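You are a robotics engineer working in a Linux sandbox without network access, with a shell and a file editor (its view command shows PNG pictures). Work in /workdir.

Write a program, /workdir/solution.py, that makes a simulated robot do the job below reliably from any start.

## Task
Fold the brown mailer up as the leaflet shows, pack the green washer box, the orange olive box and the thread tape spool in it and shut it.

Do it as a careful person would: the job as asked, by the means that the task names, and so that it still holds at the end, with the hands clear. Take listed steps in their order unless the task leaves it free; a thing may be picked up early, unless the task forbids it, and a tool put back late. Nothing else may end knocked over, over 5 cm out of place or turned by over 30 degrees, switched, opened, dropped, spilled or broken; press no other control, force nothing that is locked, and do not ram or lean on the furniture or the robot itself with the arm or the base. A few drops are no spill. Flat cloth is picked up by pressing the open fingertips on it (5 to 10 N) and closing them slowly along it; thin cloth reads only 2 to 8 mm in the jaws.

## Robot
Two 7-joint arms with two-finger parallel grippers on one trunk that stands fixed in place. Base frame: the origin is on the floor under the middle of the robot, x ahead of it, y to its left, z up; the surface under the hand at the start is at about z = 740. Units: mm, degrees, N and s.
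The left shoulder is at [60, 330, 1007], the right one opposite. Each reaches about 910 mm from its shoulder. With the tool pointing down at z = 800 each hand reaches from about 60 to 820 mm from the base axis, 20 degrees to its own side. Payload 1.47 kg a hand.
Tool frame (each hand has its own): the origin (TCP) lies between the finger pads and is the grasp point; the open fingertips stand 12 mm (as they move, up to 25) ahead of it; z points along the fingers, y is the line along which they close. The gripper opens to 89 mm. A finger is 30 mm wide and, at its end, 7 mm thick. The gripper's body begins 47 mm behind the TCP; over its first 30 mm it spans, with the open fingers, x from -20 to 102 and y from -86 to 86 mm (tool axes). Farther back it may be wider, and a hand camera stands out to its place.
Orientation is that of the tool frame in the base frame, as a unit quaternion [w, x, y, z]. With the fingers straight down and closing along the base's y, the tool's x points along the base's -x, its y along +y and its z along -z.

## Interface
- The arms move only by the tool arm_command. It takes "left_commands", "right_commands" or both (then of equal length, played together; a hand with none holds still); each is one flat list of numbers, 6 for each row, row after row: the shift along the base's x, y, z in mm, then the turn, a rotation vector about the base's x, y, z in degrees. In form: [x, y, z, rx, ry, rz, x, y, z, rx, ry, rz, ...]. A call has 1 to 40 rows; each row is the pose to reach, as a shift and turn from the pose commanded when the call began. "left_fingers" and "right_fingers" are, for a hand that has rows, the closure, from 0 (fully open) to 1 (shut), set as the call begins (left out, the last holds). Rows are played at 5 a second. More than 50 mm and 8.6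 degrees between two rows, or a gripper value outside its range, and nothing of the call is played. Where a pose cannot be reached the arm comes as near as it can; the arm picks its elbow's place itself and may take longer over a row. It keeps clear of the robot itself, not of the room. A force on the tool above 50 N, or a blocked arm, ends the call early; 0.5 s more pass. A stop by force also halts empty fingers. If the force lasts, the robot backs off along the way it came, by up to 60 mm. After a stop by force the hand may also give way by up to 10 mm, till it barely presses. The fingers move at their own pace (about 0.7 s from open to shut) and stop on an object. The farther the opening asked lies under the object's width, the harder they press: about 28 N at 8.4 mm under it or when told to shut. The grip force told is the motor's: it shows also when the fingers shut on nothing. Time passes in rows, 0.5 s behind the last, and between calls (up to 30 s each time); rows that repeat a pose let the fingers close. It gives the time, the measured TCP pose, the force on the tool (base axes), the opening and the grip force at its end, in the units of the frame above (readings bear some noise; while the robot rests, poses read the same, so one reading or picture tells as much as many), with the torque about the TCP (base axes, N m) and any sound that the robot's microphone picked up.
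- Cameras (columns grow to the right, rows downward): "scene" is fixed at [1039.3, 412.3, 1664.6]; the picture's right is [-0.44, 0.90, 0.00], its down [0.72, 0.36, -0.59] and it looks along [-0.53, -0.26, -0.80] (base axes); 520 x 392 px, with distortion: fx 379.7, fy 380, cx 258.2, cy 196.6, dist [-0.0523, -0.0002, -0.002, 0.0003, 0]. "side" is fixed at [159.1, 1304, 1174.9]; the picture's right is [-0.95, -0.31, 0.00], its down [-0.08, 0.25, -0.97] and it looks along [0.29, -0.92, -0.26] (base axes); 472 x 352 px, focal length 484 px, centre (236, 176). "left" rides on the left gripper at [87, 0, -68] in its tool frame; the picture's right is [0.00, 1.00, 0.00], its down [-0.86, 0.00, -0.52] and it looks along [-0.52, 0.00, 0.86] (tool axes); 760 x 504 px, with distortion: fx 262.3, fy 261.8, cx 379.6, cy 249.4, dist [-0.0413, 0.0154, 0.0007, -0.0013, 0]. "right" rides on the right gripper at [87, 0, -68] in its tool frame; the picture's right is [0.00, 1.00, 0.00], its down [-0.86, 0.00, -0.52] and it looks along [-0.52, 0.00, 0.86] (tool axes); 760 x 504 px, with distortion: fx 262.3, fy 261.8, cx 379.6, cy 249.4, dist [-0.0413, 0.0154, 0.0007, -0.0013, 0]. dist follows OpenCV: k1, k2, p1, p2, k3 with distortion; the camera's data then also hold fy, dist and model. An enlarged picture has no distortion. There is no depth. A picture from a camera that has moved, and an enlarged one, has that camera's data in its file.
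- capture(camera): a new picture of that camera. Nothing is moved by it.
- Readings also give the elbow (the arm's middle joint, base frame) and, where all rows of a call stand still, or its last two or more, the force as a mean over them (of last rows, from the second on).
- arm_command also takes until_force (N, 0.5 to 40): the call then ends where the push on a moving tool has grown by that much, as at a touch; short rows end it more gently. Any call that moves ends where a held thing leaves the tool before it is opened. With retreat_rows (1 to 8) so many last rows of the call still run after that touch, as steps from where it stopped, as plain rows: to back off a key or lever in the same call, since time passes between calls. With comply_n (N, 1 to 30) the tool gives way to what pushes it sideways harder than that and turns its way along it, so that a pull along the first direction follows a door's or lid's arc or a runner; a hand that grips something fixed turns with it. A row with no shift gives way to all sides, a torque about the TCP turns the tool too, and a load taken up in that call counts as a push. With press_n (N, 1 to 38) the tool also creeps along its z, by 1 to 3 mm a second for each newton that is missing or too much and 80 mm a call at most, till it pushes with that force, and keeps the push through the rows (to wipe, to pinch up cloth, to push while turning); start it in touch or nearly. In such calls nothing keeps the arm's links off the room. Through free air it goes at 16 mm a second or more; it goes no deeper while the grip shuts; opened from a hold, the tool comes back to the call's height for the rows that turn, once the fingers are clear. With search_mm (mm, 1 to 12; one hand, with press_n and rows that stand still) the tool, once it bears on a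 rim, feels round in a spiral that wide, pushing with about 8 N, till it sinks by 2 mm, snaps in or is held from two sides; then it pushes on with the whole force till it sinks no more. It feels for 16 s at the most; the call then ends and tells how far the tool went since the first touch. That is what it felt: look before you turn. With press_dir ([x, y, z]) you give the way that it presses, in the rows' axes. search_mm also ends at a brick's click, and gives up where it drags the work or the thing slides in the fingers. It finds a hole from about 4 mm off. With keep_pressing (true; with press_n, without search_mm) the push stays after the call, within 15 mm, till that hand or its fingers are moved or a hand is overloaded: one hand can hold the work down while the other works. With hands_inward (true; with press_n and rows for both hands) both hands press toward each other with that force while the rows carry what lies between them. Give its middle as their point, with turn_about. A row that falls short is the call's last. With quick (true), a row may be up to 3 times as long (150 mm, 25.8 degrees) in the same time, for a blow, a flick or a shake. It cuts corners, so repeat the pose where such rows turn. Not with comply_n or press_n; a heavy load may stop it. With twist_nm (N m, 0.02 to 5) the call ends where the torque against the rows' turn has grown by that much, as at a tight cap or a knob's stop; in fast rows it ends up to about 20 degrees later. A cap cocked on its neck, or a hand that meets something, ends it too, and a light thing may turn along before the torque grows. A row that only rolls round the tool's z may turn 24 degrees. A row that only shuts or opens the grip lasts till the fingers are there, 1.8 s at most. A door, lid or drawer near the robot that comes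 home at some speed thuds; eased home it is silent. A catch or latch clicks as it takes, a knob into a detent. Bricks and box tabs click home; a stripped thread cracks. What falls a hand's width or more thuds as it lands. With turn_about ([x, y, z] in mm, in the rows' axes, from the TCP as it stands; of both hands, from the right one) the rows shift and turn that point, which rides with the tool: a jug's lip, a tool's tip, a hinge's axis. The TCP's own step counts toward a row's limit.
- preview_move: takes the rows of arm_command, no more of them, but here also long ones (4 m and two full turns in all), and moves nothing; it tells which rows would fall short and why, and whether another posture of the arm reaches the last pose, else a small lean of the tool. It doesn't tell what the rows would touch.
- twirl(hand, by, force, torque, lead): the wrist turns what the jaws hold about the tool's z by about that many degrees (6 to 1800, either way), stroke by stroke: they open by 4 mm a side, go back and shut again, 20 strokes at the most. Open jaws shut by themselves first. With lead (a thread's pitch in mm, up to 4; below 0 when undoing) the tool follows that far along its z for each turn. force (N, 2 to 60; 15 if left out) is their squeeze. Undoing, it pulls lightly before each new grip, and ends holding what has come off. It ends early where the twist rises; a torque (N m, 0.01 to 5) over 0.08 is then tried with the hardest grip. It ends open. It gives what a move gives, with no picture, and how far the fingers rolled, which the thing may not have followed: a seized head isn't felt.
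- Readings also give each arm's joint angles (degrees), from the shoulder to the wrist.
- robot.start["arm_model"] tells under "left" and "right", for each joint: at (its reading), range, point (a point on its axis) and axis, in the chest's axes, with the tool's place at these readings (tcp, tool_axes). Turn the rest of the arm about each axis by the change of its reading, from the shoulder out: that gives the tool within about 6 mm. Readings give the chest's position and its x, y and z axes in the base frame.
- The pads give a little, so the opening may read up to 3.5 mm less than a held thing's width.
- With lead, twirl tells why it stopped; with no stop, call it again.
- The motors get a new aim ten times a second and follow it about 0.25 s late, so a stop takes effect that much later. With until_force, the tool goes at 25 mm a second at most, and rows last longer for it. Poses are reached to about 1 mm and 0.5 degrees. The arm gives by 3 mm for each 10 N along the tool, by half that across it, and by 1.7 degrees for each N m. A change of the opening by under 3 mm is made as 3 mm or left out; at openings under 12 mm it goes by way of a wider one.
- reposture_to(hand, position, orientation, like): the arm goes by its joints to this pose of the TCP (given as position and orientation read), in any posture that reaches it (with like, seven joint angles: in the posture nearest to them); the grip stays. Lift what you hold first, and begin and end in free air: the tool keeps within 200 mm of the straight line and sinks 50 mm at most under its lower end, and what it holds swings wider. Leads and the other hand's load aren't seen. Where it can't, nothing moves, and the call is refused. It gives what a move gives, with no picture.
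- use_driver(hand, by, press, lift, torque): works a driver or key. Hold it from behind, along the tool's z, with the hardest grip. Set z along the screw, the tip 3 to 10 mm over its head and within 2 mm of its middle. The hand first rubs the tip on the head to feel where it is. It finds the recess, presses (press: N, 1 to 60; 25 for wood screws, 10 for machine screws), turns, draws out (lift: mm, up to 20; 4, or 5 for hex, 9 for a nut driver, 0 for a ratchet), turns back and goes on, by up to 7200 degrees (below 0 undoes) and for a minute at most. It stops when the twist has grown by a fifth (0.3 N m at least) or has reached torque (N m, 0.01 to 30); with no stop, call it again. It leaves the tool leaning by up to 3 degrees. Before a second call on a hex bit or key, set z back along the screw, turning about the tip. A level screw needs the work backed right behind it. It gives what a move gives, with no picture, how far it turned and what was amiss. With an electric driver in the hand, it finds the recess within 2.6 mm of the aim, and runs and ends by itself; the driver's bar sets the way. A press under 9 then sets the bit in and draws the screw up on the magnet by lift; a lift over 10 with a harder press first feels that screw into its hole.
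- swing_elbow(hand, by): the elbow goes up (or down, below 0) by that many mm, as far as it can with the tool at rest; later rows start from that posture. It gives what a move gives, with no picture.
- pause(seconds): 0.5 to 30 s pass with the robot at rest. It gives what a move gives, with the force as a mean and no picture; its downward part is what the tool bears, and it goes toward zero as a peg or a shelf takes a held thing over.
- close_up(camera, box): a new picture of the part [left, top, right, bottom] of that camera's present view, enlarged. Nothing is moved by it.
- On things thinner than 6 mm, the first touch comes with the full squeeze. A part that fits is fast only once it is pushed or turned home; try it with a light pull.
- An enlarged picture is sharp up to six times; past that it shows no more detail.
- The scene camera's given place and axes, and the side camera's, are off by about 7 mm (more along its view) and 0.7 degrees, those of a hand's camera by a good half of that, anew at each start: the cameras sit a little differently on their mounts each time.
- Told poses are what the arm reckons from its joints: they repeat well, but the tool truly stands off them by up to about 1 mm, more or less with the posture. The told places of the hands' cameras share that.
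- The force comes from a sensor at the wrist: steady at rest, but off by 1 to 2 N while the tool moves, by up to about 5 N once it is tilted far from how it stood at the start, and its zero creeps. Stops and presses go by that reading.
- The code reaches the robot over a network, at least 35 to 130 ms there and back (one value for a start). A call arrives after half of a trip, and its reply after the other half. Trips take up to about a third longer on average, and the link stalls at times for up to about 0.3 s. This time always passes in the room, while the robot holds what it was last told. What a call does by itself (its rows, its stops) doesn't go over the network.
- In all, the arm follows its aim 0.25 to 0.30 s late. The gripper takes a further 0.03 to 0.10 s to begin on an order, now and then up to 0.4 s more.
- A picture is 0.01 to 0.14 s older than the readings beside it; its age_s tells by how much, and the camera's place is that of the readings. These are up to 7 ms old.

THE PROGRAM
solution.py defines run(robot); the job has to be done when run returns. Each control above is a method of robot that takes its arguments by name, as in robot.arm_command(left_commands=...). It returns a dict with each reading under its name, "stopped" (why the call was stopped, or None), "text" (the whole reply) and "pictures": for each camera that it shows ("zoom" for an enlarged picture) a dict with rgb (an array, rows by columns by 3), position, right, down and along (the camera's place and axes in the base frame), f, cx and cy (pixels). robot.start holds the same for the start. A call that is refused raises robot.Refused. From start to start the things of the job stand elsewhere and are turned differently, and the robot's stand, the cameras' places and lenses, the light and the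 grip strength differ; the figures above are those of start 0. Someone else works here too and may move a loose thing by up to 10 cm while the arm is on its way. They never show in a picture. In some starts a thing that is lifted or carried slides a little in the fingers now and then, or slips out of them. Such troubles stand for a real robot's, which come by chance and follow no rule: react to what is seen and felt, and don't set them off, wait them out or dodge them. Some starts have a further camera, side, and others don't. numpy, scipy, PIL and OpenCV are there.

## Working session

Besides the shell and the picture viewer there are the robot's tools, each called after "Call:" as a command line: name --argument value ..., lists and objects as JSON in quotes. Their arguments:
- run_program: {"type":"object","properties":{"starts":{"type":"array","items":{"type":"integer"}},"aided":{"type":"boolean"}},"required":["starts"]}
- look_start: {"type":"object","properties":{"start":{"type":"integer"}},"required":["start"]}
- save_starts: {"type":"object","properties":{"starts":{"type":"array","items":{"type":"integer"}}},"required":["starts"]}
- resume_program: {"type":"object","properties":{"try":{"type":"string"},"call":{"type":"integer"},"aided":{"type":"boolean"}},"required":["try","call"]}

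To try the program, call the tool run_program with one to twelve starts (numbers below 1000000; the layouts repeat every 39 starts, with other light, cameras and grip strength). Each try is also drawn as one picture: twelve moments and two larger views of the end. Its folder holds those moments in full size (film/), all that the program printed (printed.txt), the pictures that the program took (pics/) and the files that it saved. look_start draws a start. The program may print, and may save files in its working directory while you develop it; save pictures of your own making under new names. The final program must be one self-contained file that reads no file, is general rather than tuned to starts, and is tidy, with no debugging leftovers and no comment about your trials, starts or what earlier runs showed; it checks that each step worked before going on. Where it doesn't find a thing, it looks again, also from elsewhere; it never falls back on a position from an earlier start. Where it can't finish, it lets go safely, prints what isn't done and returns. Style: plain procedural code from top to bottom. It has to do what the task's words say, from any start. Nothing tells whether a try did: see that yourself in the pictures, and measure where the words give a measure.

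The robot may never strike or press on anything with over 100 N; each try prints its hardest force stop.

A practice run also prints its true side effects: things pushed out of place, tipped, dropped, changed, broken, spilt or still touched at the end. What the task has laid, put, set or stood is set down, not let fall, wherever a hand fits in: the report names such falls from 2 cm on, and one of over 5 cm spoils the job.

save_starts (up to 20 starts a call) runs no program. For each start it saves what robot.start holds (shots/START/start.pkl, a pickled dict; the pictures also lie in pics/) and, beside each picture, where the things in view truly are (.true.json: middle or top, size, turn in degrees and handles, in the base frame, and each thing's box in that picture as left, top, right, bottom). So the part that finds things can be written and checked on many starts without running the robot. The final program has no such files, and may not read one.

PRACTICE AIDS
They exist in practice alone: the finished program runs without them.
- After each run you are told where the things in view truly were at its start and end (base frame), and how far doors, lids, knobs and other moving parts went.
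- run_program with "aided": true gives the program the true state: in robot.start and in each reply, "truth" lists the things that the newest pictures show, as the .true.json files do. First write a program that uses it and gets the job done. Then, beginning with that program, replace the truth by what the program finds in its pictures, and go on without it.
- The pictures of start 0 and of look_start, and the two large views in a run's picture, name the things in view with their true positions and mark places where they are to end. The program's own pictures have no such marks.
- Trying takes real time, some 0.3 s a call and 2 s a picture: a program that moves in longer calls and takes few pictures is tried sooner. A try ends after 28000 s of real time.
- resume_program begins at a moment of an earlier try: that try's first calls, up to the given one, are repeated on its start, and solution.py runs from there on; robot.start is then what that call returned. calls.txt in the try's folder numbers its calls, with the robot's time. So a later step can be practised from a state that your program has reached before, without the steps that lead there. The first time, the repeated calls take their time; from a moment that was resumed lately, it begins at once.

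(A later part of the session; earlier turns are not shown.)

```bash
cd /workdir && sed -n 931,1372p solution.py
```

```text
    go({hand: front_grip(s * 42, s)}, mm=10)
    fold['front wall'] = 90
    if (apart(state['mailer'], work_spot()) > [15, 4]).any():
        slide_mailer(hand, work_spot())
    look_at_mailer(OTHER[hand], 'back wall')


def peg(hand, wall, angle, radius):
    """The pose in which the shut fingers bear an ear to that angle."""
    s, (_, up, at) = SIGN[hand], CREASES[wall + ' wall']
    slope, height, camera, swings = (34, 30, -Y, [-10, -5, 15, 35]) if wall == 'back' else (60, 26, s * X, [-10, 0, 10, 20])
    swing = np.interp(angle, [-25, 0, 60, 160], swings)
    T = tool(np.zeros(3), -cos(slope) * (s * cos(swing) * X - sin(swing) * up) - sin(slope) * Z, camera)
    lean = np.interp(angle, [-34, 0], [58, 72]) if wall == 'back' else 90
    W = panel(wall + ' wall', {wall + ' wall': lean}, np.eye(4))
    face = W[:3, :3] @ [s * sin(angle), 0, -cos(angle)]
    point = apply(W, np.array([s * (90 + radius * cos(angle)), 0, radius * sin(angle)]) + up * (at + height))
    T[:3, 3] = point + face * (5.5 + np.abs(face @ T[:3, :2]) @ [11, 2]) - T[:3, 2] * (tips(0) - 4)
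    T[2, 3] += max(0, 21 - apply(T, [0, 0, tips(0)])[2])
    return state['mailer'] @ T


def fold_ears(hand):
    s = SIGN[hand]
    for wall, top in (('back', 168), ('front', 155)):
        start, last = peg(hand, wall, -34, 41), peg(hand, wall, 70, 36)
        swing_to(hand, shifted(start, x=s * 55, z=70), 0)
        go({hand: [shifted(start, x=s * 45, z=10), start]}, mm=20)
        go({hand: [peg(hand, wall, a, np.interp(a, [30, 90], [40, 34])) for a in np.linspace(-12, top, 15)]}, mm=10, rest=2)
        go({hand: [peg(hand, wall, a, 34) for a in np.linspace(top, 85, 6)]
            + [last, shifted(last, x=s * 50, z=20), shifted(last, x=s * 70, z=90)]}, mm=15)
        fold[f'{hand} {wall} ear'] = 76


def pinch_ears(hand):
    """Takes both ears of a side together and pushes them down, which stands both walls upright."""
    def pads(y, z, tilt, out=0.0):
        return on('base', [SIGN[hand] * 90.5, y, z], [0, sin(tilt), -cos(tilt)], -Y, ahead=tips(0) + out)

    take_hold(hand, 'ears', lambda: [pads(15, 31, 30, out) for out in (90, 0)], 40, 'back wall')
    for y, z, tilt in ((6, 13, 15), (-1, 2, 0), (-5, -5, 0), (-7, -9, 0), (-8, -12, 0), (-9, -15, 0)):
        go({hand: shifted(pads(y, z, tilt), x=SIGN[hand] * 2)}, mm=3, deg=4, rest=2)
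        tip = apply(np.linalg.inv(state['mailer']) @ where(hand), tips(0) * Z)
        if force(hand)[2] > 35 or tip[2] < 3:
            break
    go({hand: pads(tip[1], tip[2] + 1, 0)}, mm=4, rest=2)
    fold.update({'back wall': 90, f'{hand} back ear': 90, f'{hand} front ear': 90})


def open_lid_wide():
    """Bends the lid back, out of the hands' way."""
    def push(angle):
        point = apply(panel('lid', {'lid': angle}, np.eye(4)), [-45, 218, 2])
        return on('base', point, [0.2, 0.38, -0.9], -Y, ahead=tips(0) - 3.5) @ pose(13 * X)

    clear = shifted(push(20), x=-60, z=100)
    swing_to('left', clear, 0)
    go({'left': push(20)})
    go({'left': [push(a) for a in (0, -25, -47, -25, 0)]}, mm=12)
    go({'left': [push(20), clear]})
    fold['lid'] = -12


# ---------------------------------------------------------------- side walls

def rolling(hand, x, z, slope, width=60):
    """The pose with the outer fingertip at that place on the hand's side of the mailer, and the fingers that steep."""
    s = SIGN[hand]
    inward = np.array([-s * sin(slope), 0, cos(slope)])
    along = np.array([-s * cos(slope), 0, -sin(slope)]) * cos(6) + Y * sin(6)
    return on('base', np.array([s * x, -27, z]) + inward * width / 2, along, Y, ahead=tips(width))


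def get_under(hand):
    """The other hand lifts the mailer to let the open jaws under a side; returns whether it has kept its hold."""
    holder = OTHER[hand]
    level = aim[holder]
    swing_to(hand, rolling(hand, 300, 90, 20), 60)
    before, = look(holder)
    go({holder: shifted(level, z=116), hand: rolling(hand, 300, 30, 20)}, mm=15)
    go({hand: [rolling(hand, 270, 22, 20), rolling(hand, 232, 22, 20)]}, mm=15)
    move({holder: [shifted(level, z=95), level], hand: [aim[hand], rolling(hand, 208, 22, 20)]}, mm=12, until_force=15)
    if apart(aim[holder], level)[0] > 6:
        return False
    go({holder: level, hand: rolling(hand, 208, 22, 20)}, mm=4)
    after, = look(holder)
    changed = (np.abs(after['card'] - before['card']) > 0.5).sum() / before['card'].sum()
    return changed < 0.15 and opening(holder) > 1


def roll_side(hand):
    """Rolls a side up over the ears and squeezes it home; returns whether its tabs have clicked into the slots."""
    def jaws(*args):
        return rolling(hand, *args)

    clicks = state['clicks']
    if not get_under(hand):
        go({hand: [jaws(290, 26, 20), jaws(300, 90, 20)]}, mm=20)
        return False
    for path in ([(165, 22, 20), (142, 32, 20), (125, 52, 20), (96.5, 57, 20)], [(96.5, 56, 40), (96, 53, 55), (96, 47, 68), (96, 42, 90)]):
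        go({hand: [jaws(*p) for p in path]}, mm=8, deg=4, rest=2)
    for width, z in ((46, 32), (36, 15)):
        go({hand: jaws(96, z, 90, width)}, jaws={hand: width}, mm=6, rest=1)
    go({hand: jaws(94.8, 15, 90, 9.7)}, jaws={hand: 0}, rest=5)
    for depth in (-2, -6, -6):
        if not 7 < opening(hand) < 13:
            break
        move({hand: jaws(94.8, depth, 90, 9.7)}, mm=3, rest=2, until_force=40)
        go({hand: jaws(94.8, 10, 90, 9.7)}, mm=4, rest=1)
        go({hand: jaws(94.8, 9, 90, 9.7)}, jaws={hand: 24}, rest=3)
        if grips(hand, 9) and state['clicks'] > clicks:
            fold.update({f'{hand} {part}': 90 for part in ('outer wall', 'wall top', 'inner wall', 'front ear', 'back ear')})
            return True
    go({hand: [jaws(96, 42, 90), jaws(150, 110, 90), jaws(280, 130, 90)]}, jaws={hand: 60}, mm=8)
    fold.update({f'{hand} {part}': 50 for part in ('outer wall', 'wall top', 'inner wall')})
    return False


def look_afresh(hand, *free):
    """After a side has not been rolled up, lets the mailer go and finds out how it and its creases have sprung back."""
    set_jaws(OTHER[hand], 30)
    go({OTHER[hand]: shifted(aim[OTHER[hand]], z=110)}, mm=15)
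    look_at_mailer(OTHER[hand], 'lid', f'{hand} outer wall', f'{hand} inner wall', *free)


def fold_left_side():
    for attempt in range(4):
        hold_front('left')
        fold_ears('right')
        pinch_ears('right')
        let_go('left')
        open_lid_wide()
        if roll_side('left'):
            set_jaws('right', 30)
            go({'right': shifted(aim['right'], z=110)})
            return
        fold.update({'front wall': 72, 'back wall': 62})
        look_afresh('left', 'front wall', 'back wall')
    raise Failed('the left side wall could not be rolled up')


def fold_right_side():
    for attempt in range(4):
        if roll_side('right'):
            go({h: aim[h] for h in HANDS}, jaws={h: 30 for h in HANDS}, rest=3)
            go({h: [shifted(aim[h], z=90), shifted(aim[h], SIGN[h] * 120, -30, 170)] for h in HANDS})
            return
        look_afresh('right')
        take_hold('left', 'side wall', lambda: [rolling('left', 94.8, z, 90, 9.7) for z in (120, 9)], 30, 'lid', thickness=9)
        slide_mailer('left', work_spot())
    raise Failed('the right side wall could not be rolled up')


def seat_walls():
    """Presses both side walls down, so that their tabs sit fully in the slots."""
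    def spot(hand, x, height):
        return on('base', [SIGN[hand] * x, -12, 71 + height], -Z, SIGN[hand] * X, ahead=tips(30))

    for attempt in range(3):
        look_at_mailer('right', 'lid')
        swing_both({h: spot(h, 150, 70) for h in HANDS}, 30)
        go({h: [spot(h, 90, 25), spot(h, 90, 4)] for h in HANDS}, mm=20)
        go({h: aim[h] for h in HANDS}, rest=12, press_n=22)
        seated = all(abs(where(h)[2, 3] - spot(h, 90, 0)[2, 3]) < 6 for h in HANDS)
        go({h: [shifted(aim[h], z=30), spot(h, 200, 90)] for h in HANDS})
        if seated:
            return
    raise Failed('the side walls do not stand at their height')


def fold_tray():
    for attempt in range(3):
        lay_blank()
        if raise_front():
            break
        for hand in HANDS:
            rise(hand)
    else:
        raise Failed('the front wall could not be raised')
    crease_walls()
    hold_front('right')
    fold_ears('left')
    let_go('right')
    fold_left_side()
    fold_right_side()
    seat_walls()


# ---------------------------------------------------------------- packing

def in_tray(x, y, height, width, lean=0.0, tilt=0.0):
    """The pose that holds a thing that high over the mailer's floor."""
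    lift = CARD / 2 + 4.5 + 12 * sin(lean) + width / 2 * sin(abs(tilt))
    return on('base', [x, y, lift + height], rot(Y * tilt) @ [0, sin(lean), -cos(lean)], -Y, ahead=tips(width))


def carry(hand, place, turned):
    """Takes the hand on its level to a place and to that twist; returns why it stopped, if it did."""
    start, path = aim[hand], []
    for share in np.linspace(0, 1, 9)[1:]:
        T = pose(share * (place - start[:3, 3]) * [1, 1, 0]) @ start
        turn = SIGN[hand] * (np.interp(share, [0, 1], [twist(hand, start), turned]) - twist(hand, T))
        path.append(turn_about(T[:3, 3], Z * turn) @ T)
    return move({hand: path}, mm=35, holding=True)


def corners(x, y, yaw, length, width):
    return np.float32(apply(lying(x, y, yaw), [(a * length / 2, b * width / 2, 0) for a, b in ((1, 1), (1, -1), (-1, -1), (-1, 1))])[:, :2])


def lies_under(*areas):
    """The uppermost packed thing that reaches into these areas of the mailer's floor, or None."""
    hits = [name for name, (x, y, yaw, height) in state['packed'].items() for area in areas
            if cv2.intersectConvexConvex(area, corners(x, y, yaw, *THINGS[name]))[0] > 30]
    return max(hits, key=lambda name: state['packed'][name][3], default=None)


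def put_in(hand, name):
    """Carries a thing low round the mailer's side and sets it down inside; if it slips on the way, it is looked for."""
    s, (down, end), (lean, tilt), span = SIGN[hand], PLACES[name], LEANS[name], SPANS[name]
    yaw, height = 90 * (span < THINGS[name][0]), 0.0
    if stray := lies_under(corners(*down, yaw, *THINGS[name]), corners(*down, 0, span + 22, 30)):
        down = end = np.clip(state['packed'][stray][:2], [-45, -18], [45, 20])
        tilt, height = -down[0] / 4, state['packed'][stray][3] + THING_HEIGHT
    x, y, _ = apply(np.linalg.inv(state['mailer']), aim[hand][:3, 3])
    things[name] = None
    for stop in [(s * 280, y, 0)] * int(s * x < 250 and y > 50) + [(s * 280, -20, 0)]:
        if carry(hand, apply(state['mailer'], stop), twist(hand, in_tray(s * 150, -15, 92, span, lean))):
            return
    look_at_mailer(OTHER[hand], 'lid')
    above = in_tray(*down, 92, span, lean, tilt)
    slipped = move({hand: [in_tray(s * 150, -15, 92, span, lean), above]}, mm=35, holding=True)
    if not slipped and set_down(hand, in_tray(*down, height, span, lean, tilt), 8, *np.subtract(end, down)):
        state['packed'][name] = (*end, yaw, height)
        go({hand: above}, mm=25)
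        return
    go({hand: [shifted(aim[hand], z=max(0, above[2, 3] - aim[hand][2, 3])), in_tray(0, 5, 105, 80, 4)]}, mm=25)
    set_jaws(hand, 80)
    things[name] = find_thing(name, look(hand), TABLE + CARD)


def pack(name):
    for attempt in range(7):
        look_for(name)
        x, y, yaw = place_of(np.linalg.inv(state['mailer']) @ lying(*things[name]))
        if abs(x) < 80 and abs(y) < 50:
            state['packed'][name] = x, y, yaw, THING_HEIGHT * bool(lies_under(corners(x, y, yaw, 20, 20)))
            return
        watcher = OTHER[hand_for(name)]
        rise(watcher)
        swing_to(watcher, viewpoint(watcher), 80)
        if grasp_pose(name, hand_for(name), True) is None:
            put_aside(name, state['mailer'])
        elif hand := pick_up(name, packing=True):
            put_in(hand, name)
        if name in state['packed']:
            return
    raise Failed(f'the {name} could not be packed')


# ---------------------------------------------------------------- wings, tuck flap and lid

def wall_grip(hand, out=0.0):
    return on('base', [SIGN[hand] * 90, -15, 28], [0, sin(22), -cos(22)], -Y, ahead=tips(9) + out)


def hold_wall(hand):
    def path():
        return [shifted(wall_grip(hand, 110), x=SIGN[hand] * 90), wall_grip(hand, 80), wall_grip(hand)]

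    take_hold(hand, 'side wall', path, 34, 'lid', thickness=9)


def let_go_wall(hand):
    set_jaws(hand, 30)
    go({hand: [wall_grip(hand, 70), shifted(wall_grip(hand, 110), x=SIGN[hand] * 90)]}, mm=25)


def crease_tuck(hand):
    """Folds the tuck flap only so far that it still springs against the front wall, which keeps the lid shut."""
    s = SIGN[hand]

    def grip(angle, out=0.0):
        return on('tuck flap', [s * 60, 270, 0], [-s * cos(20), -sin(20), 0], -Y, {'tuck flap': angle}, out)

    take_hold(hand, 'tuck flap', lambda: [grip(0, 70), grip(0)], 60, 'lid')
    go({hand: [grip(a) for a in np.linspace(0, 112, 12)]}, mm=15, rest=2)
    go({hand: [grip(a) for a in np.linspace(112, 62, 6)]}, mm=15)
    set_jaws(hand, 45)
    go({hand: grip(62, 90)})
    fold['tuck flap'] = 57


def sticks_out(hand):
    """Whether this side's wing is seen from above beside the mailer, where a folded one leaves the table bare."""
    above = on('base', [SIGN[hand] * 82, -10, 280], -Z, -Y)
    go({hand: shifted(aim[hand], z=130)}, mm=48)
    swing_to(hand, above, 80)
    view, = look(hand)
    beside = np.dstack([*np.meshgrid(SIGN[hand] * np.arange(99, 135.0), np.arange(-10, 75.0)), np.full((85, 36), 135)])
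    share = np.nanmean(sample(view['card'], project(view, apply(state['mailer'], beside))))
    go({hand: shifted(above, x=SIGN[hand] * 110)}, mm=48)
    return share > 0.04


def crease_wing(hand):
    """Sweeps a wing round onto the lid with the open jaws and squeezes it nearly flat, so that it springs back to square."""
    s = SIGN[hand]

    def jaws(x, z, swing, width):
        normal = np.array([s * sin(swing), 0, cos(swing)])
        along = np.array([-s * cos(swing), 0, sin(swing)]) * cos(25) - Y * sin(25)
        return on('lid', np.array([s * x, 181, z]) - normal * width / 2, along, -Y, ahead=tips(width))

    for attempt in range(3):
        look_at_mailer(hand, 'lid')
        swing_to(hand, shifted(jaws(220, -50, 28, 66), z=50), 66)
        go({hand: [jaws(190, -40, 28, 66), jaws(136, -20, 28, 66)]}, mm=25)
        # The lid gives way till it is just past upright; only there does it resist more than the wing.
        fold['lid'] = max(fold['lid'], 4 + 3 * attempt)
        for path in ([(136, 0, 28), (134, 17, 28), (121, 39, 28), (103, 49, 28)], [(82, 49, 28), (62, 42, 18), (48, 31, 3), (41, 25, 0)]):
            go({hand: [jaws(*p, 66) for p in path]}, mm=10, rest=1)
        set_jaws(hand, 38)
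        if opening(hand) < 42:
            go({hand: jaws(42, 12.5, 0, 14)}, jaws={hand: 14}, mm=3, rest=2)
        squeezed = opening(hand) < 18
        width = 36 if squeezed else 80
        go({hand: jaws(58, width / 2 + 12, 0, width)}, jaws={hand: width}, mm=6, rest=1)
        go({hand: [jaws(x, width / 2 + z, 0, width) for x, z in ((75, 16), (100, 14), (220, 2))]}, mm=15)
        fold[f'{hand} lid wing'] = 90
        if not sticks_out(hand) and squeezed:
            return
        fold[f'{hand} lid wing'] = 45
    raise Failed(f'the {hand} wing could not be folded')


def hold_rim(hand):
    s = SIGN[hand]

    def rim(x, z):
        return on('base', [s * x, -8, z], [-s * sin(18), 0, -cos(18)], s * X, ahead=tips(50))

    swing_to(hand, rim(200, 140), 50)
    look_at_mailer(OTHER[hand], 'lid', 'tuck flap')
    go({hand: [rim(111, 94), rim(101, 75)]}, mm=20)
    bear_down(hand, 26)


def straddle(lid, tuck, width, pitch=None, reach=None):
    """Fingertips either side of the tuck flap's crease; pitch leaves the lid's finger free, reach the flap's."""
    L, F = (panel(name, {'lid': lid, 'tuck flap': tuck}, np.eye(4)) for name in ('lid', 'tuck flap'))
    front = apply(F, [42, 265, -2])
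    if pitch is None:
        backs = apply(L, [[42, y, -2] for y in np.arange(160, 235, 0.25)])
        across = unit(backs[np.argmin(np.abs(np.linalg.norm(backs - front, axis=1) - width))] - front)
    else:
        across = np.array([0, cos(pitch), sin(pitch)])
    if reach is not None:
        front = apply(L, [42, 235 - reach, -2]) - across * width
    return on('base', front + across * width / 2, np.cross(across, X), -X, ahead=tips(width) - 1.5)


def shut_lid(hand):
    """Brings the lid down with the tuck flap pinched in behind the front wall and presses it; returns whether it went home."""
    def part(path, **options):
        return move({hand: path}, mm=8, deg=5, rest=1, **options)

    lid, tuck = fold['lid'], fold['tuck flap']
    first = straddle(lid, tuck, 66, max(-20, lid - 48)) if lid < 65 else straddle(lid - 8, 90, 62, 20, 38)
    go({hand: shifted(aim[hand], z=60)})
    swing_to(hand, shifted(first, z=70), 66)
    part([shifted(first, z=35), first] + [straddle(a, tuck + 4, 66, -20) for a in (14, 28) if a > lid])
    if lid < 65:
        part([straddle(max(lid, 30), 68, 40)], jaws={hand: 40})
        path = [(37, 85), (44, 102), (49, 113), (56, 114), (63, 111), (69, 106)]
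        stopped = part([straddle(max(lid, a), b, 40) for a, b in path], until_force=18)
        if stopped:
            part([straddle(50, 100, 40)])
            part([straddle(48, 70, 66, 0)], jaws={hand: 66})
            return False
        part([straddle(70, 100, 62, 20, 38)], jaws={hand: 62})
    part([straddle(a, 90, 62, 20, 38) for a in (77, 84, 92) if a > lid], until_force=15)
    fold.update({'lid': 90, 'tuck flap': 90})
    return where(hand)[2, 3] - straddle(92, 90, 62, 20, 38)[2, 3] < 4.5


def crease_flaps():
    for hand in HANDS:
        rise(hand)
    hold_wall('right')
    slide_mailer('right', work_spot(0, 7))
    crease_tuck('left')
    crease_wing('left')
    hold_wall('left')
    let_go_wall('right')
    slide_mailer('left', work_spot(-45, -9))
    crease_wing('right')
    let_go_wall('left')


def shut_mailer():
    for attempt in range(3):
        hold_rim('left')
        home = shut_lid('right')
        go({h: shifted(aim[h], y=-5 * (h == 'right'), z=30) for h in HANDS}, mm=10)
        go({'left': shifted(aim['left'], x=-120, z=60), 'right': shifted(aim['right'], z=80)})
        swing_to('right', viewpoint('right'), 80)
        guesses = [np.r_[place_of(state['mailer']), lid] for lid in (90, 45)]
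        fold['lid'] = rough_fit(look('right'), guesses, ['lid'])[3]
        if home and fold['lid'] > 82:
            return
    raise Failed('the lid does not stay shut')


# ---------------------------------------------------------------- the job

def let_all_go():
    """Sets down whatever the hands hold, opens them and draws them back."""
    for hand in HANDS:
        if state['reply'][hand + '_finger_force'] > 5 and opening(hand) > 1:
            move({hand: pose(-120 * Z) @ aim[hand]}, mm=4, until_force=4)
        move({hand: aim[hand]}, jaws={hand: opening(hand) + 20}, rest=3)
    for hand in HANDS:
        move({hand: aim[hand] @ pose(-100 * Z)}, mm=5, until_force=15)


def run(robot):
    begin(robot)
    to_do = ['folding the mailer up'] + [f'packing the {name}' for name in THINGS] + ['shutting the mailer']
    try:
        survey()
        fold_tray()
        to_do.pop(0)
        for name in THINGS:
            pack(name)
            to_do.pop(0)
        crease_flaps()
        shut_mailer()
        print('The mailer is folded, packed and shut.')
    except (Failed, robot.Refused) as trouble:
        print(f"Stopped: {trouble}. Not done: {', '.join(to_do)}.")
        let_all_go()
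```

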